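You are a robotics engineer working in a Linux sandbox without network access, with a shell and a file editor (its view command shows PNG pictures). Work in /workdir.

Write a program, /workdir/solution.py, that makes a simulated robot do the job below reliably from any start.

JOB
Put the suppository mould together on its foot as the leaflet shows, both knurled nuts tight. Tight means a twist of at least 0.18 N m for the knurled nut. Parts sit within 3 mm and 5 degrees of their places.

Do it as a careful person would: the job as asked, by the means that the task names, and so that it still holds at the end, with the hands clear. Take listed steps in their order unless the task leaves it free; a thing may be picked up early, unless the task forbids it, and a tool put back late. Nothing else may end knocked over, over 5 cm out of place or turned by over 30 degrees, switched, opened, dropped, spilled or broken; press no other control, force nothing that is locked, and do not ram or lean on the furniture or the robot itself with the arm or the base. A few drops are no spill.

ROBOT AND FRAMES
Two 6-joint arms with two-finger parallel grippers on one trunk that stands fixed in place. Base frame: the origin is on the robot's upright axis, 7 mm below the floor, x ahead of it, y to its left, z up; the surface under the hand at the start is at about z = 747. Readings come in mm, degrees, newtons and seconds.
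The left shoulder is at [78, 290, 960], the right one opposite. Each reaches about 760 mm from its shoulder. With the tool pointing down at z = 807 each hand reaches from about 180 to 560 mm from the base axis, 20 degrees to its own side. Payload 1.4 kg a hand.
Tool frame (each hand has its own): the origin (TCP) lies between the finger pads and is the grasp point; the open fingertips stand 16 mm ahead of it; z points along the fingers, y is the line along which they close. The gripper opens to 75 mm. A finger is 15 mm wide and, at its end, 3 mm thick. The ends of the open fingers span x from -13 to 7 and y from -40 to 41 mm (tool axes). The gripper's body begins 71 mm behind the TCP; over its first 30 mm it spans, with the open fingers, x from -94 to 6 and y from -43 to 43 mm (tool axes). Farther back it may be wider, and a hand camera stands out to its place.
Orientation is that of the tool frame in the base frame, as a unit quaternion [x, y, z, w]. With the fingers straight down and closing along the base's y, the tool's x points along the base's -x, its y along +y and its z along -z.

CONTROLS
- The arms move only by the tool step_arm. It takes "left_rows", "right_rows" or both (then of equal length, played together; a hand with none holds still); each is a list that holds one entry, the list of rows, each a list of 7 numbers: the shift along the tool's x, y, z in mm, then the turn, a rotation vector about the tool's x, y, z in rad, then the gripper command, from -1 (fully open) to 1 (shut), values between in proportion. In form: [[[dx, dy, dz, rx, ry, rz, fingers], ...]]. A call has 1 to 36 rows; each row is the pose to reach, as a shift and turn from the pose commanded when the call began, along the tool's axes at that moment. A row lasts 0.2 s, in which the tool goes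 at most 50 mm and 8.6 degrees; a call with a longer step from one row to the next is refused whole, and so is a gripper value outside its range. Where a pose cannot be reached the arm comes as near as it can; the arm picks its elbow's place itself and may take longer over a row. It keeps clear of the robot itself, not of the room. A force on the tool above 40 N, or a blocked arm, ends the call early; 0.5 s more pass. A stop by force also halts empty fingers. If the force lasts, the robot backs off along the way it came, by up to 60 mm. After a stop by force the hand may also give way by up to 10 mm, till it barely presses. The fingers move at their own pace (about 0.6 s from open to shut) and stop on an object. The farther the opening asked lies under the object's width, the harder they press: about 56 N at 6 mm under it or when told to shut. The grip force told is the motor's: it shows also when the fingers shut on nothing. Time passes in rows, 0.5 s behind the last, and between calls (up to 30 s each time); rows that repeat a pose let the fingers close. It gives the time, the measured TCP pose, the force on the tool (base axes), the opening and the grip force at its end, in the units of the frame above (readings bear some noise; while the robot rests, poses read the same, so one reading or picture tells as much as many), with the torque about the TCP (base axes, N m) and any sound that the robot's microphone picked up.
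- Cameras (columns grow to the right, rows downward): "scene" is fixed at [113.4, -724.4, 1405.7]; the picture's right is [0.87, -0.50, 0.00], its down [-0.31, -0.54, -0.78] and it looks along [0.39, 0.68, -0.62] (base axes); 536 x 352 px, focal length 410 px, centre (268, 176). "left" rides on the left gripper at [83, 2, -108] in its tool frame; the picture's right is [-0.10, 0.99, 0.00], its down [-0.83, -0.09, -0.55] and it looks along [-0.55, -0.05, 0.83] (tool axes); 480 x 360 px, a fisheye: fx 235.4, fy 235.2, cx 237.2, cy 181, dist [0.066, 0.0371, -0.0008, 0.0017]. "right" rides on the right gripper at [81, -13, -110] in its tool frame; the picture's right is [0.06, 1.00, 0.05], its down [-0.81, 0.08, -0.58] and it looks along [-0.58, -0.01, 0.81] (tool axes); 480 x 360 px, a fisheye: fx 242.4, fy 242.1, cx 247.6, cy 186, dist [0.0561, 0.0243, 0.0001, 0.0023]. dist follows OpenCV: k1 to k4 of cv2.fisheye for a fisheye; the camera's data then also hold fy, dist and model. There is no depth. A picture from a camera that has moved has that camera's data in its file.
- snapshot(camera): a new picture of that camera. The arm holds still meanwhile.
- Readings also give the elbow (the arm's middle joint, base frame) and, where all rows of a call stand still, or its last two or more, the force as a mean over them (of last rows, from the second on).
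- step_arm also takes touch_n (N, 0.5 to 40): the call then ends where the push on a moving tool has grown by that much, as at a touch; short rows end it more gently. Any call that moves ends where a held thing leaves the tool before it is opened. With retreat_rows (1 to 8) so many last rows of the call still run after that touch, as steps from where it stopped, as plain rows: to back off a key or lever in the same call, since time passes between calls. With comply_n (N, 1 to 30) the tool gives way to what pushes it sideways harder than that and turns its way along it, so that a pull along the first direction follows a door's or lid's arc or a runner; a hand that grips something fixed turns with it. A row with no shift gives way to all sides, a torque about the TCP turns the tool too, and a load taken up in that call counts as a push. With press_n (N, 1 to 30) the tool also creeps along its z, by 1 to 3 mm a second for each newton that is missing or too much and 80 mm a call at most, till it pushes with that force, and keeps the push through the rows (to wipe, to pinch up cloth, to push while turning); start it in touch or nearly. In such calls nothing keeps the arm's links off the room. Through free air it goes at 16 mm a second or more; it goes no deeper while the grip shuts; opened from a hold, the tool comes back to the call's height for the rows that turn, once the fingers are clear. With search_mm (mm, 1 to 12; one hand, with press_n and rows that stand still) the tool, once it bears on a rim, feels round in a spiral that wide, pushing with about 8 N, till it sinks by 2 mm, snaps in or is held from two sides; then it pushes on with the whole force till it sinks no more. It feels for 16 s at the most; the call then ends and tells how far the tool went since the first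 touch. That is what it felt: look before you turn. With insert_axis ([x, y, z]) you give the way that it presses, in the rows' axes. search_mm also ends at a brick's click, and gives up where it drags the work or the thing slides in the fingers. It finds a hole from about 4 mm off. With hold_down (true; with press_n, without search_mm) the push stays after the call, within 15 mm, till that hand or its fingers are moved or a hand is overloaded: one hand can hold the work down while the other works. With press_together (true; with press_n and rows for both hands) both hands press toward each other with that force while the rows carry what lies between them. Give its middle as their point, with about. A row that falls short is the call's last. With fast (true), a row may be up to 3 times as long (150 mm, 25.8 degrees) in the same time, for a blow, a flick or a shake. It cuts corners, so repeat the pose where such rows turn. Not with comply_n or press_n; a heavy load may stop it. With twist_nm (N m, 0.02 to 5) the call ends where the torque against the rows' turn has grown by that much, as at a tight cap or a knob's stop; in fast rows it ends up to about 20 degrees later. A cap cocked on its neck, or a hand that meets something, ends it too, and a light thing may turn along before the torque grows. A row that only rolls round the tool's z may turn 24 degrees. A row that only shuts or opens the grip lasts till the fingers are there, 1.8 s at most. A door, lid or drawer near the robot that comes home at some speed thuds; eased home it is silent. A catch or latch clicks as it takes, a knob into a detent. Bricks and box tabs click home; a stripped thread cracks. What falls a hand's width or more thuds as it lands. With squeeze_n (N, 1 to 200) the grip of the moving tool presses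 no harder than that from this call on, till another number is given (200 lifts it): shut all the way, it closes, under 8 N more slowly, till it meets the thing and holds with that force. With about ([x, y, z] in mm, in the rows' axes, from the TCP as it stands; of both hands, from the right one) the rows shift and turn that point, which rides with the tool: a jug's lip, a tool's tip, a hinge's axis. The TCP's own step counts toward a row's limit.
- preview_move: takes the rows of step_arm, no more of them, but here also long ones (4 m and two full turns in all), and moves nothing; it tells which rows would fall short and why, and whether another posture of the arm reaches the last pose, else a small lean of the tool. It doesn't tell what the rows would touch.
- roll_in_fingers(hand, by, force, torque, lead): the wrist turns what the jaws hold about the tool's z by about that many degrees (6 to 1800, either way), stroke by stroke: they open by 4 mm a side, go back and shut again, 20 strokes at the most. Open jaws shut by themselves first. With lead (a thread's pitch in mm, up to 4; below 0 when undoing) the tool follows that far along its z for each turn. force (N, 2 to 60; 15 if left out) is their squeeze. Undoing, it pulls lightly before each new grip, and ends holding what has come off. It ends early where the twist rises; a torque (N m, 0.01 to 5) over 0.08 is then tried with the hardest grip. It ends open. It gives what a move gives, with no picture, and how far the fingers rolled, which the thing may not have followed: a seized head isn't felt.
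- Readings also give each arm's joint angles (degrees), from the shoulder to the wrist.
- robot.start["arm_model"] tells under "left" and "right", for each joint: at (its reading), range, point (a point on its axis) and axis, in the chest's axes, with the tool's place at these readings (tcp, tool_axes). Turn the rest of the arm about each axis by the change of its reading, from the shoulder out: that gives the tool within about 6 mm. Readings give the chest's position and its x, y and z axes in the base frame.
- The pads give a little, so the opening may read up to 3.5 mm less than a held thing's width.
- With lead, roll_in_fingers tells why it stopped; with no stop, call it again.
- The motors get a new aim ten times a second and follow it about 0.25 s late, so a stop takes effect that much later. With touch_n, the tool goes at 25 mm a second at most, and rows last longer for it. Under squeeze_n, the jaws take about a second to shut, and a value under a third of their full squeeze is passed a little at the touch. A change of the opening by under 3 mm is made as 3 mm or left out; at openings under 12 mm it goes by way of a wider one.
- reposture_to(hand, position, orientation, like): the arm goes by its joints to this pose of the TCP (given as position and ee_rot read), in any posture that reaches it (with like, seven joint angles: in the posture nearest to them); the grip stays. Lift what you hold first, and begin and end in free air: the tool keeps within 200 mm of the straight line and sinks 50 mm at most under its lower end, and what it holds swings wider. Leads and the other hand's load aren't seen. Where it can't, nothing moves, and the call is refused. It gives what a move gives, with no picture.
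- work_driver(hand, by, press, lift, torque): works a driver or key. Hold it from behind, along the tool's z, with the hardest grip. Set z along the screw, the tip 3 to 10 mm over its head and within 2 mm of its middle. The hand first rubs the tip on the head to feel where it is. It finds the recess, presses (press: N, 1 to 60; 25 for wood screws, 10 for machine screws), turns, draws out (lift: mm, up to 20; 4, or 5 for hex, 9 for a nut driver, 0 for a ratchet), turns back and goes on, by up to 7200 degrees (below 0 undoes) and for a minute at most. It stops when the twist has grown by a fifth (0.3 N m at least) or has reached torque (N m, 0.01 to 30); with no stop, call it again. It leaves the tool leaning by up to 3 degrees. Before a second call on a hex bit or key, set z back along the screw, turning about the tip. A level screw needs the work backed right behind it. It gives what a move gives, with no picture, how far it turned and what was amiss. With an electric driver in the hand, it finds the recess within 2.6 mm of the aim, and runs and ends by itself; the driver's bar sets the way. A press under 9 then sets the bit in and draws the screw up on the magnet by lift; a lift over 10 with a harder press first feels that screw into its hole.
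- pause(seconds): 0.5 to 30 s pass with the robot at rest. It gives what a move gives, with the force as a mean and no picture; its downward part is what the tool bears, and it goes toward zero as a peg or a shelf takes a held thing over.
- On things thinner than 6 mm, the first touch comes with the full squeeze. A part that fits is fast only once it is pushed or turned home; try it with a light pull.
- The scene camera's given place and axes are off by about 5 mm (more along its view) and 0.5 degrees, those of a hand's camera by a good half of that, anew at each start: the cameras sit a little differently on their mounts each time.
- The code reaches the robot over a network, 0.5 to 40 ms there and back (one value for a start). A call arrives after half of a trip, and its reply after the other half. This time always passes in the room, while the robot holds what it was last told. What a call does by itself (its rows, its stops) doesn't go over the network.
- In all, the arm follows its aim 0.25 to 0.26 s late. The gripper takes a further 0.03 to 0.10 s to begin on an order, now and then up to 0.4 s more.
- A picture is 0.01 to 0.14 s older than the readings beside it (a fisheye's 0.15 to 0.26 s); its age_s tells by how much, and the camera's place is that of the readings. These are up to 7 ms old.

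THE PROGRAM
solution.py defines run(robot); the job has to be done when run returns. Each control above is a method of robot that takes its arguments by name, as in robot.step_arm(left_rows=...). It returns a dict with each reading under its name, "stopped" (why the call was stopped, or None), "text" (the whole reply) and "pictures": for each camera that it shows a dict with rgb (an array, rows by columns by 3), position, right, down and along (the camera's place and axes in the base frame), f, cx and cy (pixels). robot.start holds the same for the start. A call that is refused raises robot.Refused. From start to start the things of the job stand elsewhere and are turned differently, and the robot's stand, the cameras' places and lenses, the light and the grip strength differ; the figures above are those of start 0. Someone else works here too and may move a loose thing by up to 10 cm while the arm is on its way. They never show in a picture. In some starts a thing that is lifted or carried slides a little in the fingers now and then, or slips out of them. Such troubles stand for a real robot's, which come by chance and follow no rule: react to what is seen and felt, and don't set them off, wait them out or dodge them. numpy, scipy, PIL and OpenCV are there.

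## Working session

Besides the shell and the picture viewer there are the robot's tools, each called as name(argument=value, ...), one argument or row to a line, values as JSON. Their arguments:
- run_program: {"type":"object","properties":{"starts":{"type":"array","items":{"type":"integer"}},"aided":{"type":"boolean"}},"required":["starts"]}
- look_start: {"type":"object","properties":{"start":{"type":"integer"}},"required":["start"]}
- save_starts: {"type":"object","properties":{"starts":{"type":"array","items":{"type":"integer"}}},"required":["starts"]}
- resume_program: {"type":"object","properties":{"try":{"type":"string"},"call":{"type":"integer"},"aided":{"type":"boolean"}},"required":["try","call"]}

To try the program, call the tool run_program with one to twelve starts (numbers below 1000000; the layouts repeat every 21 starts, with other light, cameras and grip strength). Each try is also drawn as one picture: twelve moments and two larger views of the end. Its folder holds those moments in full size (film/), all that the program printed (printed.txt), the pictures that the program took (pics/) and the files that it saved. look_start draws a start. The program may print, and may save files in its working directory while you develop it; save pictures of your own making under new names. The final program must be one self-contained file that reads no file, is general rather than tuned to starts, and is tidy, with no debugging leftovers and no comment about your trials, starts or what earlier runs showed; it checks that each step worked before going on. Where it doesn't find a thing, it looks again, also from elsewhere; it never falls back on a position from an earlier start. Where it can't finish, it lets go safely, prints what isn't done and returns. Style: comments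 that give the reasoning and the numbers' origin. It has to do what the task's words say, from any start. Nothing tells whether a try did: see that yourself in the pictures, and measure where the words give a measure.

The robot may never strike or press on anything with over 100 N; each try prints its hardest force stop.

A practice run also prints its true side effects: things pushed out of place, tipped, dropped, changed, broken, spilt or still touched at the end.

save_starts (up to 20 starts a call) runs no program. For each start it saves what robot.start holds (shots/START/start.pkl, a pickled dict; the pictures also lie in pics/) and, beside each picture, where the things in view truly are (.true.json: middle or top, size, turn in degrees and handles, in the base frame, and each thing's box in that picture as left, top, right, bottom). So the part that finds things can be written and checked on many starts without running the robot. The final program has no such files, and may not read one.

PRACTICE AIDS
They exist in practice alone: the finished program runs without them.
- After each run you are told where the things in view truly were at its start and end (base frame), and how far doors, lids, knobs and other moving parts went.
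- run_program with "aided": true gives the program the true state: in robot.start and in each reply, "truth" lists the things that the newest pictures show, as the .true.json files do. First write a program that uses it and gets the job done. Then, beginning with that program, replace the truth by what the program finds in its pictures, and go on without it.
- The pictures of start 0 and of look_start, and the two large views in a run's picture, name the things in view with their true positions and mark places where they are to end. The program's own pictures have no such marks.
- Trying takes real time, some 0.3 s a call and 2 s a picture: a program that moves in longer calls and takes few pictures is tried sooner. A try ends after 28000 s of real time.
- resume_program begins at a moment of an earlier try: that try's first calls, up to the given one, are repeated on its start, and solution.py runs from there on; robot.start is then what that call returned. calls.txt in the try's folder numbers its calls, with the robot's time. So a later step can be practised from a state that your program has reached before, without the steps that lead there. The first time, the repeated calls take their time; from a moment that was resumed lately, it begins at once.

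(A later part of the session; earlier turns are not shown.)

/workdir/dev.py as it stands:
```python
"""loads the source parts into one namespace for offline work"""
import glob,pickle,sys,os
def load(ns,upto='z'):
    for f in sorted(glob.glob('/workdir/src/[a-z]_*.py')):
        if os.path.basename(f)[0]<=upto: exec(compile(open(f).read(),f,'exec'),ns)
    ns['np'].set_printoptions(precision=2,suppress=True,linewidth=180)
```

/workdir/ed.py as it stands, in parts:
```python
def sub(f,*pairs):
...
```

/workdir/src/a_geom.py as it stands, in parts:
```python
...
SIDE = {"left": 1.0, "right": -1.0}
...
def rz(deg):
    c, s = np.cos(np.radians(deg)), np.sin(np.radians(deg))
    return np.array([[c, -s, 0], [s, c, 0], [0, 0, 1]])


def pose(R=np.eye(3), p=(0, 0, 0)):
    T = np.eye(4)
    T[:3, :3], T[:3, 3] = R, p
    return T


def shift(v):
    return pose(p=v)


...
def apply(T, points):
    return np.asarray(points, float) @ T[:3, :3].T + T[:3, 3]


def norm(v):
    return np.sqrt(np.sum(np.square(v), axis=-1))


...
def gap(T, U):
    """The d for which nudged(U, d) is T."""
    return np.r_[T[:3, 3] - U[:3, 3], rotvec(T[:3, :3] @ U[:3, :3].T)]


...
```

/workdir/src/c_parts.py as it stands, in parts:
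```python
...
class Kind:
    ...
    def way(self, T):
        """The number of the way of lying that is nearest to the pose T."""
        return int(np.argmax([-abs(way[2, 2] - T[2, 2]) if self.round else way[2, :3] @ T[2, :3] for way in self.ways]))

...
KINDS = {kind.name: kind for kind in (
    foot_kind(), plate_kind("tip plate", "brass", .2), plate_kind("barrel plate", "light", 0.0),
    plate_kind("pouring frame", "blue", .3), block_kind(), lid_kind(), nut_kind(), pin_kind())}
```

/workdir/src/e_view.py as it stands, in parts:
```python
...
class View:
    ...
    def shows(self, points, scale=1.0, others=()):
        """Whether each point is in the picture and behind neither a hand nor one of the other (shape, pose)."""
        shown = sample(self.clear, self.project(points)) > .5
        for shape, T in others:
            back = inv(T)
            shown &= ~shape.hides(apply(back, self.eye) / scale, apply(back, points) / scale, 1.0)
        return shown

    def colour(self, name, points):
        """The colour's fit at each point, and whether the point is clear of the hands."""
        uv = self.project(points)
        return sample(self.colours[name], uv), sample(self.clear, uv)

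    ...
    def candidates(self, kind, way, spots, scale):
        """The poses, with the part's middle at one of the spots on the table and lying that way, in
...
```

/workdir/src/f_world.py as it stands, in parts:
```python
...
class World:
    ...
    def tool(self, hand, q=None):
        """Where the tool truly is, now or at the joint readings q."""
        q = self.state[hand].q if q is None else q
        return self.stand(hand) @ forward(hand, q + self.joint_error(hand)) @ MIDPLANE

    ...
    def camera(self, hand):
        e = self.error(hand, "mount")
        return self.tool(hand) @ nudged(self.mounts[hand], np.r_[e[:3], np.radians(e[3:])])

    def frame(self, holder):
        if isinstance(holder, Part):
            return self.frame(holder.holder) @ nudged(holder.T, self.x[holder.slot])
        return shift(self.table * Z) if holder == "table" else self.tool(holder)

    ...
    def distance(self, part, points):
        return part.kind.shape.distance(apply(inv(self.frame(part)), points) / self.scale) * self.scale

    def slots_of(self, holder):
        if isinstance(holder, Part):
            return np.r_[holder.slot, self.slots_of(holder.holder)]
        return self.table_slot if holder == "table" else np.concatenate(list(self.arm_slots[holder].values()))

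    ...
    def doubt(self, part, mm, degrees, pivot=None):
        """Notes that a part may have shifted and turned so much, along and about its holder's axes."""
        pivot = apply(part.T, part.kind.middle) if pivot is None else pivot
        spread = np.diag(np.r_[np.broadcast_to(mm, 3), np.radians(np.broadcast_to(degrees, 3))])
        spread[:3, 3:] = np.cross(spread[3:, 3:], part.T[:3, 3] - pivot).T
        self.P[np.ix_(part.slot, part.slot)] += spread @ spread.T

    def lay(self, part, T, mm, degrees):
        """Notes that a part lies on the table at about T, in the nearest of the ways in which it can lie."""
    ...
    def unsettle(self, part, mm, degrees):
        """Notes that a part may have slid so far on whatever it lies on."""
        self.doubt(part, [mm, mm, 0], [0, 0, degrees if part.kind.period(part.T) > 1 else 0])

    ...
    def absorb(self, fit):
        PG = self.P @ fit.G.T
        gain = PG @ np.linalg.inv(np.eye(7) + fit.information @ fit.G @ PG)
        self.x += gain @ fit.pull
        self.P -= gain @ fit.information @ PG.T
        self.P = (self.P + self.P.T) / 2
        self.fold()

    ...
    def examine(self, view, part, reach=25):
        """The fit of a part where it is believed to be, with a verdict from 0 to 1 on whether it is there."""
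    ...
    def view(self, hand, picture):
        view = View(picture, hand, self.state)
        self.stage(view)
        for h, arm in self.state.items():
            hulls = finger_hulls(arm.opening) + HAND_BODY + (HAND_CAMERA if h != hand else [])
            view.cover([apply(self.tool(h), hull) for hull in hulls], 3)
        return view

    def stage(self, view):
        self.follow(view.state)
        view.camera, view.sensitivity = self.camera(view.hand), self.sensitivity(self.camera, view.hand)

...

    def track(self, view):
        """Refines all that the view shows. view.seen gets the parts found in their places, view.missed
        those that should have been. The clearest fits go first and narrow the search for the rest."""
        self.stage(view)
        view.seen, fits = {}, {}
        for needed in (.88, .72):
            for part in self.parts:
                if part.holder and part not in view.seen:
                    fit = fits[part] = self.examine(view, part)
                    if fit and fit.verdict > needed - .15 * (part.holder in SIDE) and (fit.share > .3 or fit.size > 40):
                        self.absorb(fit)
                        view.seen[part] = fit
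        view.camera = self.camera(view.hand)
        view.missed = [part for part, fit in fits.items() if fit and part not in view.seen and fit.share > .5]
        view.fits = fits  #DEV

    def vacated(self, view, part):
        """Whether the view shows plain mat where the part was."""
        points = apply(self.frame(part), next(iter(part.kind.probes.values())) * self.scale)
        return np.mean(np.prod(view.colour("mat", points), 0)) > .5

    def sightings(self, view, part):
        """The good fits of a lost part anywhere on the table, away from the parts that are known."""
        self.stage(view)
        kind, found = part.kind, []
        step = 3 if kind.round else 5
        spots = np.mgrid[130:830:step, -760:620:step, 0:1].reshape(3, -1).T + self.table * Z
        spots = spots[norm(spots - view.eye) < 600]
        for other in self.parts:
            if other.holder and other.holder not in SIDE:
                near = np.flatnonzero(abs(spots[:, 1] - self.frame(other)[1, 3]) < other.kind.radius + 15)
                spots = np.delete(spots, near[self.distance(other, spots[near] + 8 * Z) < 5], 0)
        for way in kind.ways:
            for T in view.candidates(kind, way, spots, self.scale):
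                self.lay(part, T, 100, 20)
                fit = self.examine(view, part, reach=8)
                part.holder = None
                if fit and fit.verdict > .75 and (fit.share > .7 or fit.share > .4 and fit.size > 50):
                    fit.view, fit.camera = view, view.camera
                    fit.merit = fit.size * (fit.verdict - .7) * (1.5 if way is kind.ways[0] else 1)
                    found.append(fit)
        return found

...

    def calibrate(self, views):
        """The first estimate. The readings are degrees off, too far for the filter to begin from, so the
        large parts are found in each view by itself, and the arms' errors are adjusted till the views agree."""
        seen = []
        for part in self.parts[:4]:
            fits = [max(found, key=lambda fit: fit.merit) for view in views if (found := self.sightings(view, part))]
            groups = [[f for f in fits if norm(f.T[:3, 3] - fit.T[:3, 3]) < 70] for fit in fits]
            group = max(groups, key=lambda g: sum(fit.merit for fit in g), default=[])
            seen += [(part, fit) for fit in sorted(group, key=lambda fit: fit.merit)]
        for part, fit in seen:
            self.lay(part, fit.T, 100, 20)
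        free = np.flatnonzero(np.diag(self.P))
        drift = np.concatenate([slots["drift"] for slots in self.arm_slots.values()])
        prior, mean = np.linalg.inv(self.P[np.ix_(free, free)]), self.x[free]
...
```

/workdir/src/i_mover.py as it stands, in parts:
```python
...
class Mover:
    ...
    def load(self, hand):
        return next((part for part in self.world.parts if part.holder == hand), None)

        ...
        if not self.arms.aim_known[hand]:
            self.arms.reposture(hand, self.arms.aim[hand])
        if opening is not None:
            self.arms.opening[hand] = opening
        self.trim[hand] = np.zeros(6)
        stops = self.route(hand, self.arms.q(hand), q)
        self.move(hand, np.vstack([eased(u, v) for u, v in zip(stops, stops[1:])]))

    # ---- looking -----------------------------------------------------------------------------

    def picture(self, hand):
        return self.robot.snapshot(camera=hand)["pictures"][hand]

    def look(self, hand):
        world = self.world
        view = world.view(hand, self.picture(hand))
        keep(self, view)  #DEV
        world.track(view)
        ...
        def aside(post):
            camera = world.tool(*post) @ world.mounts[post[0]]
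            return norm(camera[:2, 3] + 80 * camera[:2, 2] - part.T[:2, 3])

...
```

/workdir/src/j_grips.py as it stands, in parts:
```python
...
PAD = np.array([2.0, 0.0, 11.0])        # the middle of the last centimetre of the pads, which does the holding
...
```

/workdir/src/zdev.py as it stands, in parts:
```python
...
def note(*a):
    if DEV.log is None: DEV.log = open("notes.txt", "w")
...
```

```bash
cd /workdir && cat src/l_job.py src/zdev.py src/x3.py build.py ed.py n.sh
```

```text
# ----------------------------------------------------------------------------------------------
# The job
# ----------------------------------------------------------------------------------------------

PITCH = 1.25        # an M8 thread
# A nut that runs freely reads up to 0.12 N m, which is friction in the joints, and the pads slip on
# the knurl at about 0.55. So SNUG is the first sure sign of the seat, and TIGHT is 0.18 with a margin.
SNUG, FIRM, TIGHT = .18, .28, .38


def leaflet():
    """The steps in the leaflet's order: the part, its place on the foot, and how far above that place
    it first meets a stud or a rim."""
    heights = FOOT_TOP + np.cumsum([0, *PLATES.values()])
    steps = [(name, 0, z, STUD_TOP - 1 - z) for name, z in zip(PLATES, heights)]
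    steps += [("guide pin", x, STACK_TOP - PIN_SHAFT, PIN_SHAFT) for x in (-PIN_X, PIN_X)]
    steps += [("nut", x, STACK_TOP, STUD_TOP - STACK_TOP) for x in (-STUD_X, STUD_X)]
    steps += [("lid", 0, STACK_TOP - LID_PLUG, LID_PLUG)]
    return [SimpleNamespace(name=name, place=np.array([x, 0, z]), mouth=mouth, part=None, done=False)
            for name, x, z, mouth in steps]


class Job(Handler):
    def __init__(self, robot):
        super().__init__(robot)
        self.planner, self.steps = Planner(self.world, self.space), leaflet()

    def relay(self, part, fittings=(), keep_off=()):
        plan = self.planner.relay(part, fittings, keep_off)
        if plan:
            if part.holder == "table":
                self.pick(part, plan.take)
            self.set_down(part, plan.put)
        return bool(plan)

    def draw_near(self, part):
        plan = self.planner.drag(part)
        if plan and plan.cleared:
            nearest = min(plan.cleared, key=lambda p: self.world.distance(part, self.world.hull(p)).min())
            return self.relay(nearest, keep_off=[plan.swept])
        if plan:
            self.pull(part, plan)
        return bool(plan)

    def seat(self, part, step, offset=0 * Z):
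        """The pose of a part at an offset from its place, turned as it is now as far as it may be."""
        foot = self.world.frame(self.world.foot)
        R = foot[:3, :3].T @ self.world.frame(part)[:3, :3]
        R = aligned(R[:, 2], Z) @ R if part.kind.round else rz(180 * (R[0, 0] < 0))
        return foot @ pose(R, step.place * self.world.scale + offset)

    def offset(self, part, step):
        """How far a part is from its place, along the foot's axes."""
        return apply(inv(self.world.frame(self.world.foot)), self.world.frame(part)[:3, 3]) - step.place * self.world.scale

    # ---- nuts --------------------------------------------------------------------------------

    def circle(self, hand, start, centre, first, last):
        """The postures that take the tool clockwise round a vertical axis, between two angles from the pose start."""
        angles = np.linspace(first, last, 2 + int(abs(last - first) / 14))[1:]
        return [self.posture(hand, turned_about(rz(-a), centre) @ start) for a in angles]

    def threads(self, nut, step, span):
        """Gives a nut that rests on its stud the first turn. It has caught the thread if it then stands a light pull."""
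        hand, T = nut.holder, self.seat(nut, step, self.offset(nut, step) * [.5, .5, 1])
        self.move(hand, self.circle(hand, T @ inv(nut.T), T[:3, 3], 0, span), -2 * Z)
        if self.lower(nut, T @ pose(rz(-span)), -3.0, 1.0) < 3:
            return True
        self.move(hand, self.circle(hand, shift(8 * Z) @ T @ inv(nut.T), T[:3, 3], span, 0))
        return False

    def stroke(self, hand, nut, span, stride):
        """Turns the gripped nut by up to span degrees, in small steps while it bears. Gives the angle, and
        whether the nut is tight; a weak grip slips before TIGHT, which shows as a twist that stays high."""
        start, turned, twists = self.world.tool(hand), 0, [SNUG * (stride < span)]
        while turned < span:
            onward = min(turned + (stride if twists[-1] < SNUG and max(twists) < FIRM else 4), span)
            self.move(hand, self.circle(hand, start, self.world.frame(nut)[:3, 3], turned, onward), fast=True)
            turned = onward
            twists.append(self.arms.reply[hand + "_wrist_torque"][2])
            if twists[-1] >= TIGHT or sum(twist >= FIRM for twist in twists) > 5:
                note("  twists", twists)  #DEV
                return turned, True
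        note("  twists", twists)  #DEV
        return turned, False

    def tighten(self, nut, step, put):
        """Runs a started nut down stroke by stroke, seeing it sink, till the twist shows that it is tight."""
        world, hand = self.world, put.hand
        world.put(nut, world.foot, pose(put.T[:3, :3], world.frame(nut)[:3, 3]), [.3, .3, 1], [.3, .3, 0])
        self.reach_for(hand, nut, put.grip.T, put.opening)
        for _ in range(int(1.5 * 360 * step.mouth / PITCH / put.span)):
            self.grasp(hand, nut, put.grip)
            turned, tight = self.stroke(hand, nut, put.span - 10, 360 if self.offset(nut, step)[2] > 2 else 21)
            self.release(hand, put.opening)
            nut.T = shift(-PITCH * turned / 360 * Z) @ nut.T
            world.doubt(nut, [0, 0, .2], 0)
            if tight:
                self.lift(hand)
                self.look(hand)
                note("  tight", self.offset(nut, step))  #DEV
                step.done = True
                return
            T = world.frame(nut) @ put.grip.T
            back = self.circle(hand, shift(4 * Z) @ T, world.frame(nut)[:3, 3], turned, 0)
            self.move(hand, [*back, *shaken(back[-1], self.posture(hand, T), 1.5, 2, 8)], fast=True)
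            self.behold(hand, nut)
            note("  regrip", gap(world.frame(nut) @ put.grip.T, world.tool(hand))[:3], self.offset(nut, step)[2])  #DEV
            if norm(gap(world.frame(nut) @ put.grip.T, world.tool(hand))[:3]) > 2.5:
                self.settle(hand, world.frame(nut) @ put.grip.T, within=2.0, size=1.5)
        raise Mishap("the nut does not get tight")

    # ---- fitting -----------------------------------------------------------------------------

    def engage(self, part, step, put):
        """Gets a held part started on its studs or in its hole. After a miss the aim is corrected by
        what the camera shows, and it also spirals outward in case that is itself off."""
        hand, mouth = part.holder, step.mouth * self.world.scale
        self.settle(hand, self.seat(part, step, (mouth + 12) * Z) @ inv(part.T))
        self.behold(hand, part)
        correction = np.zeros(3)
        for attempt in range(10):
            aim = rz(137 * attempt) @ X * .8 * np.sqrt(max(attempt - 1, 0))
            for push in (0.0, 1.0, 2.0) if part.name == "nut" else (1.0, 2.2, 3.5):
                if self.lower(part, self.seat(part, step, aim + correction + mouth * Z), push) < -5:
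                    break
            self.look(hand)
            offset = self.offset(part, step)
            note("  engage", attempt, aim[:2], offset - mouth * Z, angle_between(self.world.frame(part)[:3, 2], Z))  #DEV
            if self.threads(part, step, put.span - 10) if part.name == "nut" else offset[2] < mouth - 4 and norm(offset[:2]) < 6:
                return
            correction += .6 * np.clip(aim - offset, -3, 3) * [1, 1, 0]
            self.lower(part, self.seat(part, step, (mouth + 5) * Z))
        raise Mishap(f"the {part.name} does not go in")

    def fit(self, part, step, put):
        world, hand, mouth = self.world, put.hand, step.mouth * self.world.scale
        note("fit", part.name)  #DEV
        self.travel(hand, self.posture(hand, shift((mouth + 25) * Z) @ put.T @ inv(part.T)))
        self.behold(hand, part)
        self.engage(part, step, put)
        if part.name != "nut":
            rest = 9 if part.name == "guide pin" else 0
            for height in np.linspace(mouth - 5, rest, 2 + int(mouth / 20))[1:]:
                self.lower(part, self.seat(part, step, height * Z), 2.0)
        self.release(hand, put.opening)
        world.put(part, world.foot, self.seat(part, step, (part.name == "nut") * (mouth - .6) * Z), [.5, .5, 2], .5)
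        step.part = part
        self.lift(hand, 60)
        self.look(hand)
        note("  seated", self.offset(part, step))  #DEV
        step.done = part.name != "nut"

    def advance(self, step):
        world, planner = self.world, self.planner
        seat = shift(step.place * world.scale)
        for part in filter(None, map(self.load, SIDE)):
            puts = [put for put in planner.fittings(part, seat) if put.hand == part.holder] if part.name == step.name else []
            put = min(puts, key=lambda put: angle(part.T @ put.grip.T), default=None)
            if put and angle(part.T @ put.grip.T) < 8:
                self.fit(part, step, put)
                return True
            return self.relay(part)
        for part in world.parts:
            if not part.holder and self.seek(part):
                return True
        if step.part:
            self.tighten(step.part, step, planner.fittings(step.part, seat)[0])
            return True
        if planner.shortfall(world.foot, world.frame(world.foot)) > (15 if self.steps[0].done else 0):
            return self.draw_near(world.foot)
        parts = [part for part in world.named(step.name) if part.holder == "table"]
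        fittings = planner.fittings(parts[0], seat)
        for part in parts:
            plan = planner.carry(part, world.frame(part), fittings)
            if plan:
                self.pick(part, plan.take)
                self.fit(part, step, plan.put)
                return True
        return any(self.relay(part, fittings) for part in parts) or step.name in PLATES and self.draw_near(parts[0])

    def recover(self):
        world = self.world
        for hand in SIDE:
            part, opening = self.load(hand), world.state[hand].opening
            if part and not -6 < opening - part.grip.width < 8:
                world.lose(part)
            if abs(self.arms.q(hand) - PARKED[hand]).max() > 8:
                if not self.load(hand) and self.arms.opening[hand] == 0:
                    self.release(hand, opening + 14)
                if world.tool(hand)[2, 3] < world.table + 150:
                    self.lift(hand, 30)
                for part in self.look(hand).missed:
                    if part.holder == "table":
                        world.lose(part)


# ---- development hooks (not in the final build)
import pickle, time, traceback
np.set_printoptions(precision=2, suppress=True, linewidth=200)
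DEV = SimpleNamespace(calls=0, looks=0, log=None, job=None, truth=None, t0=time.time())
def note(*a):
    if DEV.log is None: DEV.log = open("notes.txt", "w")
    print(DEV.calls, *(a[0] == "CHECKPOINT") * [f"[{time.time() - DEV.t0:.0f}]"], *[f"{x:.2f}" if isinstance(x, float) else x for x in a], file=DEV.log, flush=True)
class Counting:
    def __init__(s, robot): s.robot = robot; s.start = robot.start; s.Refused = robot.Refused
    def __getattr__(s, name):
        f = getattr(s.robot, name)
        def g(**kw):
            DEV.calls += 1
            r = f(**kw)
            if name == "snapshot": DEV.truth = r.get("truth")
            if "heard" in r["text"] or "sound" in r["text"]: note("SOUND", [l for l in r["text"].splitlines() if "heard" in l or "sound" in l])
            return r
        return g
def record(job, v, k=2):
    w = job.world
    im = cv2.resize(v.lens['rgb'][..., ::-1], None, fx=k, fy=k, interpolation=cv2.INTER_CUBIC).copy()
    for p in w.parts:
        if p.holder:
            o = Outline(v, p.kind.shape, w.frame(p), w.scale, w.others(p))
            for u in o.uv: cv2.circle(im, tuple(np.round((u + .5) * k - .5).astype(int)), 1, (0, 0, 255) if p in v.seen else (255, 255, 0), -1)
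    cv2.imwrite(f"look{DEV.calls:04d}.jpg", im[::-1, ::-1], [1, 85])
    near = [(p, f) for p, f in v.fits.items() if f and (norm(f.T[:3, 3] - v.eye) < 230 or p in v.missed)]
    note("  look", v.hand[0], " ".join(f"{'' if p in v.seen else '!'}{p.name[:4]}:{f.verdict:.2f}/{f.share:.1f}/{f.surprise:.1f}" for p, f in near))
def checkpoint(job, tag=""):
    w, a = job.world, job.arms
    extra = {k: v for k, v in vars(job).items() if k not in ("robot", "arms", "world", "space", "planner")}
    extra["steps"] = [SimpleNamespace(**{**vars(s), "part": s.part and w.parts.index(s.part)}) for s in job.steps]
    parts = [{k: ("foot" if isinstance(v, Part) else v) for k, v in vars(p).items() if k != "kind"} for p in w.parts]
    pickle.dump(dict(x=w.x, P=w.P, mounts=w.mounts, parts=parts, heights=job.space.heights, aim=a.aim, aim_known=a.aim_known, opening=a.opening,
                     reply={k: v for k, v in a.reply.items() if k != "pictures"}, extra=extra, calls=DEV.calls, start=job.robot.start), open(f"ck{DEV.calls}.pkl", "wb"))
    note("CHECKPOINT", tag)
def restore(cls, robot, path):
    d = pickle.load(open(path, "rb")); robot.start = d["start"]
    job = cls(robot); w, a = job.world, job.arms
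    a.aim, a.aim_known, a.opening, a.reply = d["aim"], d["aim_known"], d["opening"], d["reply"]
    w.x, w.P, w.mounts, w.state = d["x"], d["P"], d["mounts"], a.state()
    for p, s in zip(w.parts, d["parts"]):
        vars(p).update(s); p.holder = w.foot if p.holder == "foot" else p.holder
    job.space.heights = d["heights"]; job.space.carve([]); vars(job).update(d["extra"]); DEV.calls = d["calls"]
    for s in job.steps: s.part = vars(s).get("part") and w.parts[s.part]
    return job
def keep(job, v):
    w = job.world
    pickle.dump(dict(x=w.x, P=w.P, mounts=w.mounts, state={h: vars(a) for h, a in w.state.items()}, hand=v.hand, truth=DEV.truth, parts=[("foot" if isinstance(p.holder, Part) else p.holder, p.T) for p in w.parts],
                     lens={**v.lens, "rgb": cv2.imencode(".jpg", v.lens["rgb"], [1, 97, cv2.IMWRITE_JPEG_SAMPLING_FACTOR, cv2.IMWRITE_JPEG_SAMPLING_FACTOR_444])[1]}), open(f"look{DEV.calls:04d}.pkl", "wb"))
def run(robot):
    robot = Counting(robot); t0 = time.time(); mishaps = 0
    try:
        if RESUME: job = restore(Job, robot, RESUME)
        else: job = Job(robot); job.survey()
        for a, b in zip(job.steps, leaflet()): a.mouth = b.mouth; vars(a).setdefault("part", None)
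        for step in job.steps:
            for _ in range(25):
                if step.done: break
                checkpoint(job, step.name)
                try:
                    if not job.advance(step): print("stuck", step.name); return
                except Mishap as e:
                    note("MISHAP", str(e)); mishaps += 1
                    if mishaps > 5: print("mishaps", step.name, e); return
                    job.recover()
            else: print("too long", step.name); return
        for hand in SIDE: job.travel(hand, PARKED[hand])
        print("done", mishaps, round(time.time() - t0))
    except BaseException: note(traceback.format_exc()); print(traceback.format_exc()[-100:])
"""build.py [final | experiment.py] [checkpoint]"""
import glob,sys,os,re
src=''.join(open(f).read() for f in sorted(glob.glob('/workdir/src/[a-z]_*.py')))
a=sys.argv[1:]
if a[:1]==['final']:
    src=''.join(l for l in src.splitlines(True) if not l.rstrip().endswith('#DEV'))
    src=re.sub(r'\n{4,}','\n\n\n',src)
else:
    src+=open('/workdir/src/zdev.py').read()
    src+=f'\nRESUME = {os.path.abspath(a[1]) if a[1:] else None!r}\n'+open(f'/workdir/src/{a[0]}.py').read()
compile(src,'s','exec');open('/workdir/solution.py','w').write(src)
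def sub(f,*pairs):
    import glob
    f=glob.glob(f'/workdir/src/{f}*.py')[0];s=open(f).read()
    for a,b in zip(pairs[::2],pairs[1::2]):
        if isinstance(a,tuple):
            i=s.index(a[0]);j=s.index(a[1],i+1) if a[1] else len(s);s=s[:i]+b+s[j:]
        else:
            assert s.count(a)==1,(f,a,s.count(a))
            s=s.replace(a,b)
    open(f,'w').write(s)
#!/bin/bash
# n.sh [run] [exclude-regex] [tail]
R=$(ls -d runs/${1:-}* | tail -1); echo $R; grep -vE "${2:-settle|haul|look|shut}" $R/notes.txt | tail -${3:-70} | cut -c1-130; echo ...; tail -2 $R/notes.txt | cut -c1-200
```

```bash
cd /workdir && ./n.sh 033_start0 "settle|haul|look|shut|twists|regrip|lower" 45; ./n.sh 033_start15 "settle|haul|look|shut|twists|regrip" 50; cat lk.py tr.py t13.py dry.py
```

```text
runs/033_start0
42 [94] CHECKPOINT tip plate
42 pick right nut 0 0
44 MISHAP the nut is not where it was
46 [111] CHECKPOINT tip plate
46 seek nut [ 431.52 -182.06   -0.04]
90 seek guide pin [ 455.19 -360.19    3.23]
93   found [ 457.37 -360.43    3.22] 0
93 [215] CHECKPOINT tip plate
93 seek nut [466.28 255.87   7.67]
117   found [488.89 -85.81  13.38] 1
117 [264] CHECKPOINT tip plate
117 pick right nut 10 0
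120 MISHAP the nut is not where it was
122 [273] CHECKPOINT tip plate
122 pick right nut 10 0
127 MISHAP the nut is not where it was
129 [285] CHECKPOINT tip plate
129 seek nut [489.14 -87.01  13.37]
132   found [489.16 -86.21  13.37] 1
132 [291] CHECKPOINT tip plate
132 pick right nut 10 0
137 MISHAP the nut is not where it was
139 [304] CHECKPOINT tip plate
139 pick right nut 10 0
143 MISHAP the nut is not where it was
145 [313] CHECKPOINT tip plate
145 pick right nut 10 0
154   in hand [-0.73  0.16 -0.99] [ 0.07 -0.16 -0.07]
156 set down nut [332.12 -27.   760.43]
164 MISHAP the nut is not where it was
...
164   look r !nut:0.21/1.0/1.7 !nut:0.71/0.5/0.8
164 MISHAP the nut is not where it was
runs/033_start15
62   engage 0 [0. 0.] [-0.8  -0.26 -8.85] 0.48
63   lower [ 1.35 -0.16 -2.08] [-0.21 -0.18  0.08] [1.4, -0.1, -2.6]
64   lower [ 1.42  0.05 -2.15] [-0.22 -0.43  0.17] [0.0, 0.0, -3.5]
65   lower [ 1.52 -0.26 -0.06] [ 0.05 -0.32  0.01] [-0.6, 0.6, -2.3]
69   seated [ 0.38  0.55 -0.03]
69 [177] CHECKPOINT barrel plate
69 seek guide pin [276.49 -83.63   3.61]
77   found [276.65 -83.73   3.57] 0
77 [196] CHECKPOINT barrel plate
77 pick right barrel plate 30 0
86   in hand [1.4  0.02 1.65] [ 0.15 -0.   -0.05]
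88 fit barrel plate
97   lower [-0.13 -0.29 -1.87] [-0.29 -0.    0.06] [-0.3, -0.3, -3.9]
98   lower [ 0.12 -1.56 -7.17] [-0.58  0.18  0.02] [1.3, -0.5, -3.3]
99   engage 0 [0. 0.] [-1.8  -0.27 -7.4 ] 0.76
100   lower [-0.03 -1.05 -2.51] [-0.27 -0.01  0.08] [-1.5, 0.6, -3.6]
101   lower [ 0.22 -0.75  0.28] [-0.13 -0.08  0.03] [-0.9, 0.7, -3.7]
105   seated [-0.02  0.44  0.14]
105 [282] CHECKPOINT pouring frame
105 seek nut [ 453.11 -499.04   14.93]
107   found [ 463.48 -509.2     0.  ] 0
107 [285] CHECKPOINT pouring frame
107 seek guide pin [276.68 -83.73   3.57]
111   found [275.5  -84.61   3.57] 0
111 [293] CHECKPOINT pouring frame
111 pick right pouring frame 41 0
124   in hand [-0.73  0.18 -0.59] [-0.05  0.03  0.02]
126 fit pouring frame
127 SOUND ['heard: thud']
127 MISHAP the right arm stopped: stopped in row 7 (right hand): the held thing left the tool; the commanded pose is now the measu
130 [325] CHECKPOINT pouring frame
130 seek pouring frame [634.31 -21.44 166.16]
133   found [633.   -24.52  -0.  ] 0
133 [330] CHECKPOINT pouring frame
133 pick right pouring frame 41 0
142   in hand [-1.37  0.15 -0.47] [ 0.05 -0.25  0.08]
144 fit pouring frame
147 MISHAP the pouring frame is not where it was
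149 [360] CHECKPOINT pouring frame
149 fit pouring frame
151 MISHAP the pouring frame is not where it was
153 [365] CHECKPOINT pouring frame
153 fit pouring frame
155 MISHAP the pouring frame is not where it was
157 [370] CHECKPOINT pouring frame
157 fit pouring frame
159 MISHAP the pouring frame is not where it was
161 [375] CHECKPOINT pouring frame
161 fit pouring frame
163 MISHAP the pouring frame is not where it was
...
163   look r !foot:0.80/0.0/2.5 !barr:1.00/0.1/3.2 !pour:0.15/0.9/0.9
163 MISHAP the pouring frame is not where it was
"""offline replay of one kept look"""
from dev import *
load(globals(),'j')
START=pickle.load(open('v/w0.pkl','rb'))['start']
def look(run,call,track=True):
    f=min(glob.glob((f'runs/{run}' if '_' in run else f'runs/{run}*')+'/look*.pkl'),key=lambda f:abs(int(f[-8:-4])-call));d=pickle.load(open(f,'rb'));st={h:SimpleNamespace(**a) for h,a in d['state'].items()}
    w=World(SimpleNamespace(robot=SimpleNamespace(start=START),state=lambda:st));w.x,w.P,w.mounts=d['x'],d['P'],d['mounts']
    for p,(h,T) in zip(w.parts,d['parts']): p.holder,p.T=w.foot if h=='foot' else h,T
    v=w.view(d['hand'],{**d['lens'],'rgb':cv2.imdecode(d['lens']['rgb'],1)})
    if track: w.track(v)
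    return w,v
def crop(w,v,c,r=30,size=400,parts=None,bare=False,fits=False):
    k=size/(2*r*v.lens['f']/norm(c-v.eye));c=v.project(c)
    M=np.array([[-k,0,size/2+k*c[0]],[0,-k,size/2+k*c[1]]]);im=cv2.warpAffine(np.ascontiguousarray(v.lens['rgb'][...,::-1]),M,(size,size),flags=cv2.INTER_CUBIC)
    im=(255*(im/max(np.percentile(im,99.5),60)).clip(0,1)**.8).astype(np.uint8)
    for p in parts or w.parts:
        if not p.holder: continue
        o=Outline(v,p.kind.shape,v.fits[p].T if fits and v.fits[p] else w.frame(p),w.scale,[] if bare else w.others(p))
        if not len(o.uv): continue
        off,st=v.match(o,2)
        for u,a,b in zip(o.uv,off,st): cv2.circle(im,tuple(np.round(M@np.r_[u,1]).astype(int)),1,(0,0,255) if b>0 and abs(a)<.9 else (255,255,0) if b>0 else (255,0,255),-1)
    return im
"""tr.py run name [lo hi]: truth history"""
import sys,glob,pickle
last=None
for f in sorted(glob.glob(f'runs/{sys.argv[1]}/look*.pkl')):
    t=pickle.load(open(f,'rb')).get('truth') or []
    n=int(f[-8:-4])
    if sys.argv[3:] and not int(sys.argv[3])<=n<=int(sys.argv[4]): continue
    s=[([int(a) for a in u['centre']],int(u['yaw']),u['tilt']) for u in t if sys.argv[2] in u['name']]
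    if s and s!=last: print(n,*s);last=s
from lk import *
rows=[]
def image(v,k):
    l=(v.lens['rgb'].astype(np.float32)/128)**GAMMA/GAMMA;r,g,b=l.transpose(2,0,1)
    ch=[[l.mean(2),r-g,.8*(b-g)],[.3*l.mean(2),.3*(r-g),2*(b-.25*g)],[.5*l.mean(2),.5*(r-g),2*(b-.35*g)],[.4*l.mean(2),.4*(r-g),2*(b-.5*g)]][k]
    return cv2.GaussianBlur(np.dstack(ch),(0,0),.6)
for c in (48,53,57,120,127,143,164):
    w,v=look('033_start0',c)
    n=[p for p in w.named('nut') if not p.holder or p.kind.way(p.T)][0];other=[p for p in w.named('nut') if p is not n][0]
    centre=np.array([489,-90,w.table+13]) if c<160 else np.array([332,-20,w.table+13]);col=[]
    for k in (0,3):
        v.image=image(v,k);vars(v).pop('edge_maps',0)
        kind=n.kind;spots=np.mgrid[130:830:3,-760:620:3,0:1].reshape(3,-1).T+w.table*Z;spots=spots[norm(spots-centre)<60];best=None;out=[]
        for i,way in enumerate(kind.ways):
            for T in v.candidates(kind,way,spots,w.scale):
                w.lay(n,T,100,20);f=w.examine(v,n,12);out.append(f'{i}:{f.verdict:.2f}')
                if f and (not best or f.verdict>best.verdict): best=f
        f=w.examine(v,other)
        print(c,k,*out,'other',f and f'{f.verdict:.2f}')
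        w.lay(n,best.T,1,1)
        if k==3:
            rgb=v.lens['rgb'];v.lens['rgb']=np.dstack([np.clip(v.image[...,2]*600+40,0,255).astype(np.uint8)]*3);rows.append(crop(w,v,centre,25,180,[n]));v.lens['rgb']=rgb
cv2.imwrite('v/m.png',np.hstack(rows))
"""kinematic dry run of the plans on the surveyed layouts"""
from dev import *
import time
load(globals(),'j')
def note(*a): pass
class FA:
    def __init__(s,start): s.robot=SimpleNamespace(start=start)
    def state(s): return {h:SimpleNamespace(q=PARKED[h]*1.,opening=0) for h in SIDE}
def setup(st):
    d=pickle.load(open(f'v/w{st}.pkl','rb'));w=World(FA(d['start']));w.x,w.P=d['x'],d['P']
    for p,(h,T) in zip(w.parts,d['parts']):
        p.holder,p.T=h,T
        if p.name=='nut': p.T=shift(T[:3,3]*[1,1,0])
    S=Space(w);S.heights=np.minimum(S.heights,d['heights']);S.carve([]);return w,S,Planner(w,S)
def seat(w,name,side):
    z=dict(zip(PLATES,FOOT_TOP+np.cumsum([0,*PLATES.values()])));z.update({'guide pin':STACK_TOP-PIN_SHAFT,'nut':STACK_TOP,'lid':STACK_TOP-LID_PLUG})
    return shift(w.scale*np.array([side*{'nut':STUD_X,'guide pin':PIN_X}.get(name,0),0,z[name]]))
K=.36
def px(p): return (int((480-p[1])*K),int((900-p[0])*K))
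def dry(st,tall=False):
    w,S,P=setup(st);log=[];im=np.full((int(800*K),int(1200*K),3),255,np.uint8)
    if tall:
        b=w.named('pin block')[0];w.lay(b,w.frame(b)@pose(inv(b.kind.ways[b.kind.way(b.T)])[:3,:3]@ry(-90)),1,1)
    import lay
    def draw(p,t=1): cv2.drawContours(im,[cv2.convexHull(np.array([px(a) for a in w.hull(p)]))],0,[v for k,v in lay.COL.items() if p.name in k][0],t)
    for p in w.parts: draw(p,-1)
    def relay(p,f,off=()):
        r=P.relay(p,f,off)
        if not r: return False
        w.lay(p,r.put.T,1,1);draw(p);log.append(f'R:{p.name[:3]}{r.take.hand[0]}{r.take.grip.lean}({r.cost:.0f})');return True
    def drag(p):
        d=P.drag(p)
        if not d: return False
        if d.cleared: return relay(min(d.cleared,key=lambda c:w.distance(p,w.hull(c)).min()),[],[d.swept])
        lean=angle_between(d.T[:3,2],-Z)
        w.lay(p,dragged(p.kind,w.frame(p),d.point,d.way),1,1);draw(p);log.append(f'{p.name[0]}{d.hand[0]}{lean:.0f}');return True
    for i in range(30):
        if P.shortfall(w.foot,w.frame(w.foot))==0: break
        if not drag(w.foot): log.append('FOOT STUCK');return log,im
    else: log.append('FOOT LOOP');return log,im
    for name,side in [(n,0) for n in PLATES]+[('guide pin',-1),('guide pin',1),('nut',-1),('nut',1),('lid',0)]:
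        p=[p for p in w.named(name) if p.holder=='table'][0];s=seat(w,name,side)
        for i in range(12):
            f=P.fittings(p,s)
            if not f: log.append('NO FITTING '+name);break
            c=P.carry(p,w.frame(p),f)
            if c: log.append(f'[{name[:3]} {c.take.hand[0]}{c.take.grip.lean} {c.cost:.1f}]');break
            if relay(p,f): continue
            o=P.hindrance(p)
            if o and relay(o,[],[w.hull(p)]): continue
            if name in PLATES and drag(p): continue
            log.append('STUCK '+name);break
        else: log.append('LOOP '+name)
        w.put(p,w.foot,w.frame(w.foot)@s,1,1)
    return log,im
if __name__=='__main__':
    for st in sys.argv[1:]:
        t=time.time();log,im=dry(int(st.rstrip('t')),st[-1]=='t');print(st,f'{time.time()-t:.0f}s',*log,flush=True);cv2.imwrite(f'v/d{st}.png',im)
```

```bash
cd /workdir && cat t10.py off.py dev.py | head -120; cat runs/033_start7/printed.txt; ls runs/033_start7 | grep -v look | head -40
```

```text
from off import *
import off
load(globals(),'h')
ims=[]
for st in map(int,sys.argv[1:]):
    t=time.time();w,things=replay(glob.glob(f'runs/0[01][90]_start{st}')[0]);t1=time.time()
    S=Space(w);S.carve(w.views);print(st,f'{t1-t:.0f}s {time.time()-t1:.1f}s',report(w,things),flush=True)
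    pickle.dump(dict(x=w.x,P=w.P,mounts=w.mounts,parts=[(p.holder,p.T) for p in w.parts],heights=S.heights,start=w.arms.robot.start),open(f'v/w{st}.pkl','wb'))
"""offline replay of survey logs"""
from dev import *
import time
load(globals(),'f')
LOG=[]
def trace(tag,view,part,fit): LOG.append((tag,view,part,fit))
NAMES={'mould foot':'foot','dust lid':'lid','knurled nut':'nut'}
class FakeArms:
    def __init__(s,L): s.robot=SimpleNamespace(start=L[0][1]); s.st={}; s.set(L[0][1])
    def set(s,r):
        for h in SIDE:
            q=joints(h,reading(r,h)); sw=s.st[h].swung if h in s.st else 0
            if h in s.st: sw=np.clip(sw+(q[0]-s.st[h].q[0])/.27,-1,1)
            s.st[h]=SimpleNamespace(q=q,swung=sw,opening=r[h+'_opening'])
    def state(s): return dict(s.st)
def overlay(w,v,k=1):
    im=cv2.resize(v.lens['rgb'][...,::-1],None,fx=k,fy=k,interpolation=cv2.INTER_CUBIC).copy()
    m=cv2.resize(v.clear,None,fx=k,fy=k)<.5; im[m]=im[m]*.7+[40,0,0]
    v.camera=w.camera(v.hand)
    for p in w.parts:
        if p.holder:
            o=Outline(v,p.kind.shape,w.frame(p),w.scale,w.others(p))
            for u in o.uv: cv2.circle(im,tuple(np.round((u+.5)*k-.5).astype(int)),1 if k>2 else 0,(0,0,255) if p in v.seen else (255,255,0),-1)
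    return im[::-1,::-1]
def things_of(L):
    things={}
    for e in L:
        for t in e[1].get('truth',[]): things.setdefault(tuple(t['centre']),t)
    return list(things.values())
def report(w,things):
    E=[];s=''
    for p in w.parts:
        ts=[t for t in things if NAMES.get(t['name'],t['name'])==p.name]
        if not p.holder: s+=f' MISSING {p.name}';continue
        T=w.frame(p);c=apply(T,p.kind.middle*w.scale)
        if not ts: continue
        t=min(ts,key=lambda t:norm(t['centre']-c));e=(c-t['centre'])[:2];E.append(e)
        if norm(e)>20: s+=f' WRONG {p.name} {c}'
        if p.trust<2: s+=f' weak {p.name}'
        if abs(np.degrees(np.arccos(T[2,2]))-t['tilt'])>8: s+=f' TILT {p.name}'
    sc=np.mean([t['size'][0]/184 for t in things if t['name'] in PLATES]);z=np.mean([t['foot_top_z'][0] for t in things if t['name'] in PLATES])
    E=np.array(E);return f'scale {w.scale-sc:+.3f} z {w.table-z:+.1f} off {np.median(E,0)} rms {norm(E-np.median(E,0)).mean():.1f}'+s
def replay(run,out=None):
    L=pickle.load(open(run+'/log.pkl','rb'));A=FakeArms(L);w=World(A);ims=[];views=[]
    for h in SIDE:
        if not w.measure_mount(h,L[0][1]['pictures'][h]): print('mount failed',h)
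    for e in L[1:]:
        A.set(e[1]);w.follow(A.state())
        if e[0]=='snap':
            for h,pic in e[1]['pictures'].items():
                if h=='scene': continue
                if w.state[h].opening>70 and '008' not in run: w.measure_mount(h,pic);continue
                v=w.view(h,pic);v.n=len(views);views.append(v)
    w.calibrate(views)
    for v in views: w.track(v)
    w.discover(views,w.parts)
    for v in views: w.track(v);ims.append(overlay(w,v))
    for p in w.parts: p.trust=sum(p in v.seen for v in views)
    if out:
        while len(ims)%5: ims.append(ims[0]*0)
        cv2.imwrite(out,np.vstack([np.hstack(ims[i:i+5]) for i in range(0,len(ims),5)]))
    w.views=views
    return w,things_of(L)
if __name__=='__main__':
    for st in sys.argv[1:]:
        t=time.time();w,things=replay(glob.glob(f'runs/0[01][90]_start{st}')[0],f'v/s{st}.png')
        print(st,f'{time.time()-t:.0f}s',report(w,things),'seen',sum(len(v.seen) for v in w.views),'missed',' '.join(f'{v.n}:{p.name[:5]}{v.fits[p].verdict*100:.0f}' for v in w.views for p in v.missed),flush=True)
"""loads the source parts into one namespace for offline work"""
import glob,pickle,sys,os
def load(ns,upto='z'):
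    for f in sorted(glob.glob('/workdir/src/[a-z]_*.py')):
        if os.path.basename(f)[0]<=upto: exec(compile(open(f).read(),f,'exec'),ns)
    ns['np'].set_printoptions(precision=2,suppress=True,linewidth=180)
done 0 2072
calls.txt
ck113.pkl
ck128.pkl
ck143.pkl
ck161.pkl
ck176.pkl
ck192.pkl
ck208.pkl
ck223.pkl
ck249.pkl
ck276.pkl
ck300.pkl
ck326.pkl
ck346.pkl
ck382.pkl
ck401.pkl
ck42.pkl
ck434.pkl
ck464.pkl
ck552.pkl
ck579.pkl
ck60.pkl
ck677.pkl
ck79.pkl
ck97.pkl
film
film.png
notes.txt
pics
printed.txt
solution.py
```

```bash
cd /workdir && python3 - <<'E'
import json,glob,collections
C=collections.Counter()
for s in range(40):
    seen={}
    for f in glob.glob(f'shots/{s}/**/*.true.json',recursive=True):
        d=json.load(open(f)); d=d if isinstance(d,list) else d.get('things',d)
        for t in d: seen[tuple(t['centre'])]=t
    for t in seen.values(): C[(t['name'],round(t.get('tilt',0)/5)*5)]+=1
print(sorted(C.items()))
E
grep -E "fit |seated|look|tight" runs/033_start7/notes.txt | awk '/fit /{p=1} p{print} /seated/{p=0}' | cut -c1-190 | head -60
```

```text
[(('barrel plate', 0), 40), (('dust lid', 0), 40), (('guide pin', 85), 80), (('knurled nut', 0), 80), (('mould foot', 0), 34), (('pin block', 0), 26), (('pin block', 90), 11), (('pouring frame', 0), 40), (('tip plate', 0), 40), (('wash bottle', 0), 1)]
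234 fit tip plate
236   look r tip :1.00/0.7/0.4
239   look r foot:1.00/0.3/2.3 tip :1.00/0.7/0.5
242   look r foot:1.00/0.3/1.0 tip :1.00/0.7/0.3
249   look r foot:0.91/0.7/1.5 tip :1.00/0.7/1.7
249   seated [ 0.67 -0.04 -0.03]
261 fit barrel plate
264   look r !foot:1.00/0.0/0.3 barr:0.95/0.8/0.4
266   look r !foot:1.00/0.0/0.2 barr:0.95/0.8/0.3
270   look r !foot:0.99/0.0/0.3 barr:0.86/0.8/2.5 guid:0.78/1.0/0.8
276   look r foot:0.95/0.4/1.2 barr:1.00/0.6/0.7
276   seated [-0.12  0.03  0.11]
312 fit pouring frame
314   look r foot:1.00/0.3/1.8 pour:0.89/0.8/1.6
317   look r foot:1.00/0.3/1.4 pour:0.88/0.8/0.8
321   look r foot:1.00/0.3/0.8 pour:0.96/0.8/0.7
326   look r pour:0.99/0.8/0.8
326   seated [ 0.19 -0.21 -0.53]
359 fit guide pin
362   look r pour:0.96/0.8/2.0 guid:0.90/0.6/1.1
367   look r pour:0.95/0.8/1.2 guid:0.90/0.6/0.8
371   look r foot:0.90/0.3/0.9 pour:0.96/0.7/1.7 !pin :0.71/0.6/0.4 guid:0.88/0.5/0.6
376   look r foot:0.85/0.3/1.9 pour:0.96/0.7/1.0 !pin :0.70/0.6/0.5 guid:0.94/0.5/0.6
382   look r pour:0.95/0.7/1.1 !guid:0.57/0.5/0.6
382   seated [-0.  0.  0.]
414 fit guide pin
417   look l pour:0.98/0.8/1.9 guid:0.89/0.5/1.0
419   look l foot:0.80/0.3/1.2 pour:0.95/0.7/1.4 guid:0.93/0.5/0.8
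423   look l foot:0.92/0.3/0.9 pour:0.94/0.7/1.8 guid:0.90/0.5/0.5
428   look l foot:0.89/0.4/1.6 pour:0.93/0.7/3.0 guid:0.87/0.4/0.4
434   look l foot:0.83/0.2/0.8 pour:0.96/0.7/2.2 guid:0.98/0.5/0.7
434   seated [-0.28  0.08  0.14]
446 fit nut
449   look r !foot:0.67/0.5/2.2 pour:0.91/0.8/1.6 nut:0.92/0.6/0.3 guid:0.98/0.5/1.4
454   look r pour:0.91/0.7/1.2 nut:0.80/0.6/0.2 guid:1.00/0.4/1.1
458   look r pour:0.92/0.7/1.3 nut:0.90/0.6/1.2 !guid:0.80/0.3/0.9
464   look r pour:0.86/0.6/1.7 nut:0.89/1.0/0.6
464   seated [ 0.16 -0.06  7.42]
564 fit nut
566   look r pour:0.93/0.6/1.1 nut:0.89/0.6/0.3 guid:1.00/0.5/0.5
569   look r pour:0.93/0.7/1.9 nut:0.86/0.9/0.7 nut:0.95/0.6/0.2 guid:1.00/0.5/0.2
573   look r !foot:0.47/0.4/1.2 pour:0.93/0.6/1.4 nut:0.85/0.8/1.6 nut:0.83/0.6/0.9 guid:0.97/0.4/0.2
579   look r nut:0.93/1.0/0.9
579   seated [-0.33  0.17  7.5 ]
687 fit lid
689   look r pour:0.98/0.4/2.1 lid:1.00/0.8/0.3 nut:0.87/0.9/1.4 nut:0.97/0.9/1.8 !guid:1.00/0.3/0.1 !guid:0.98/0.3/0.3
692   look r foot:0.93/0.3/1.8 pour:0.96/0.4/2.1 lid:0.99/0.8/0.3 nut:0.89/0.9/2.1 nut:0.95/0.9/1.0 guid:0.94/0.3/0.2 guid:1.00/0.3/0.3
696   look r foot:0.93/0.3/1.6 pour:0.99/0.3/1.8 lid:0.98/0.8/1.4 nut:0.97/0.9/0.7 nut:0.95/0.9/0.4 guid:0.97/0.5/0.4 guid:0.92/0.5/0.3
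701   look r pour:0.99/0.3/3.9 lid:1.00/1.0/1.6 nut:0.87/0.9/1.1 nut:0.92/0.9/0.6
701   seated [-0.73  0.1  -0.  ]
```

```bash
cd /workdir && cp -r src v/src_033 && python3 - <<'E'
from ed import sub
sub('f_',
'''return shift(self.table * Z) if holder == "table" else self.tool(holder)''',
'''return self.tool(holder) if holder in SIDE else shift(self.table * Z)''',
'''return self.table_slot if holder == "table" else np.concatenate(list(self.arm_slots[holder].values()))''',
'''return np.concatenate(list(self.arm_slots[holder].values())) if holder in SIDE else self.table_slot''',
'''    # ---- looking -----------------------------------------------------------------------------
''','''    def jolt(self, part):
        """Notes that a part may have slid in the fingers, stuck on its way down, or been brushed aside."""
        if part.holder in SIDE:
            self.doubt(part, [4, .3, 4], [1, 8, 1], PAD)
        elif part.holder is self.foot:
            self.doubt(part, [.5, .5, 4], [1.5, 1.5, .3])
        else:
            self.unsettle(part, 5, 10)

    # ---- looking -----------------------------------------------------------------------------
''',
('    def track(self, view):','    def sightings'),
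'''    def track(self, view):
        """Refines all that the view shows. The clearest fits go first and narrow the search for the rest.
        view.seen gets the parts found in their places, view.missed the near ones that should have been."""
        self.stage(view)
        view.seen, view.missed = {}, {}
        view.fits = {}  #DEV
        for needed in (.88, .72):
            for part in self.parts:
                fit = part.holder and part not in view.seen and self.examine(view, part)
                view.fits[part] = fit or view.fits.get(part)  #DEV
                if not fit or fit.share < .28 and fit.size < 40:
                    continue
                near = norm(fit.T[:3, 3] - view.eye) < 300
                if near and needed < .8 and fit.verdict < .8:
                    fit = self.reconsider(view, part, fit)
                    view.fits[part] = fit  #DEV
                if fit.verdict > needed - .12 * (needed < .8 and (part.holder in SIDE or part.kind.round)):
                    self.absorb(fit)
                    view.seen[part] = fit
                elif near and needed < .8 and fit.share > .45:
                    view.missed[part] = fit
        view.camera = self.camera(view.hand)

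    def reconsider(self, view, part, poor):
        """A poor fit is given up for a clearly better one nearby."""
        P = self.P.copy()
        self.jolt(part)
        fit = self.examine(view, part)
        if fit and fit.verdict > max(poor.verdict + .15, .7) and fit.size > .7 * poor.size:
            note("  jolted", part.name, poor.verdict, fit.verdict, gap(fit.T, self.frame(part)) * [1, 1, 1, 57, 57, 57])  #DEV
            return fit
        self.P = P
        return poor

    def vacated(self, view, part):
        """Whether the view shows plain mat where a missed part was."""
        points = apply(self.frame(part), next(iter(part.kind.probes.values())) * self.scale)
        return view.missed[part].support < .45 and np.mean(np.prod(view.colour("mat", points), 0)) > .5

''',
('    def sightings','    def calibrate'),
'''    def sightings(self, view, part, needed):
        """The fits of a lost part anywhere on the table, away from the parts that are known."""
        self.stage(view)
        kind, last, found = part.kind, part.T, []
        step = 3 if kind.round else 5
        spots = np.mgrid[130:900:step, -800:700:step, 0:1].reshape(3, -1).T + self.table * Z
        spots = spots[norm(spots - view.eye) < 600]
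        for other in self.parts:
            if other.holder == "table":
                near = np.flatnonzero(abs(spots[:, 1] - other.T[1, 3]) < other.kind.radius + 15)
                spots = np.delete(spots, near[self.distance(other, spots[near] + 8 * Z) < 3], 0)
        for T in [self.frame(part)] + [T for way in kind.ways for T in view.candidates(kind, way, spots, self.scale)]:
            self.lay(part, T, 100, 20)
            fit = self.examine(view, part, reach=8)
            if fit and fit.verdict > needed and (fit.share > .7 or fit.share > .4 and fit.size > 50):
                fit.view, fit.camera = view, view.camera
                fit.merit = fit.size * (fit.verdict - needed + .05) * (1 if kind.way(T) else 1.5)
                found.append(fit)
        part.holder, part.T = None, last
        return found

    def discover(self, views, parts, needed=.75):
        """Looks for lost parts in these views; the clearest sighting of each counts."""
        for name in KINDS:
            lost = [part for part in parts if part.name == name and not part.holder]
            found = [fit for view in views for fit in self.sightings(view, lost[0], needed)] if lost else []
            while lost and found:
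                best = max(found, key=lambda fit: fit.merit)
                middle = apply(best.T, KINDS[name].middle)
                found = [fit for fit in found if norm(apply(fit.T, KINDS[name].middle) - middle) > 22]
                part = min(lost, key=lambda p: norm(p.T[:2, 3] - best.T[:2, 3]))
                turn = 180 * (part is self.foot and best.T[:3, 0] @ part.T[:3, 0] < 0)    # its ends keep their names
                self.stage(best.view)
                self.lay(part, best.T @ pose(rz(turn)), 100, 20)
                fit = self.examine(best.view, part, reach=8)
                if fit and fit.verdict > needed - .05:
                    self.absorb(fit)
                    best.view.seen[part] = fit
                    lost.remove(part)
                else:
                    part.holder = None

''',
'(found := self.sightings(view, part))','(found := self.sightings(view, part, .75))')
s=open('dev.py').read()
if 'note' not in s: open('dev.py','w').write(s.replace("def load(ns,upto='z'):\n","def load(ns,upto='z'):\n    ns.setdefault('note',lambda *a:print(*a) if os.environ.get('V') else None)\n"))
E
export OMP_NUM_THREADS=1 OPENBLAS_NUM_THREADS=1
(V=1 python3 off.py 0 1 2 3 4 5 6 7 8 9 > v/a.txt 2>&1 &  V=1 python3 off.py 10 11 12 13 14 15 16 17 18 19 20 > v/b.txt 2>&1; wait); cat v/a.txt v/b.txt | cut -c1-170
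```

```text
0 17s scale +0.005 z +0.6 off [-6.98 -5.26] rms 1.5 seen 75 missed 
1 18s scale +0.003 z -0.6 off [-0.13 -2.88] rms 1.4 seen 75 missed 
2 19s scale +0.002 z +1.5 off [-3.17 -2.54] rms 1.4 seen 76 missed 
3 18s scale +0.002 z +1.1 off [-2.02 -0.13] rms 1.0 seen 82 missed 
4 19s scale +0.003 z +1.3 off [-1.09 -3.34] rms 1.3 seen 78 missed 
5 20s scale +0.002 z +2.8 off [4.39 2.02] rms 0.7 seen 79 missed 
6 21s scale +0.003 z -1.9 off [ 0.1  -0.83] rms 0.8 seen 75 missed 
7 17s scale +0.003 z +1.7 off [-3.11 -1.21] rms 1.0 seen 72 missed 
8 18s scale +0.002 z +0.4 off [8.23 0.9 ] rms 0.8 seen 84 missed 
9 17s scale +0.004 z +2.5 off [ 5.47 -2.01] rms 0.6 seen 79 missed 
10 18s scale +0.001 z +1.8 off [-4.85  3.22] rms 1.0 seen 76 missed 
11 19s scale +0.004 z +1.1 off [-3.06 -3.22] rms 1.7 seen 71 missed 
12 22s scale -0.001 z +0.5 off [-6.26  1.93] rms 0.7 seen 79 missed 
13 19s scale +0.004 z +1.9 off [-4.95  0.7 ] rms 0.6 seen 75 missed 
14 19s scale +0.003 z +1.8 off [-6.2   2.34] rms 1.0 seen 76 missed 
15 20s scale +0.005 z -2.5 off [-0.76 -6.44] rms 1.9 seen 71 missed 
16 18s scale +0.005 z +1.9 off [ 0.45 -0.74] rms 0.5 seen 82 missed 
17 15s scale +0.004 z -1.2 off [-2.99 -6.87] rms 2.2 seen 71 missed 
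18 18s scale +0.006 z -0.7 off [-3.63  0.05] rms 1.0 seen 79 missed 
19 17s scale +0.001 z +1.6 off [5.8  1.11] rms 0.6 seen 72 missed 
20 17s scale +0.003 z +0.7 off [ 2.45 -1.17] rms 0.7 seen 78 missed 
```

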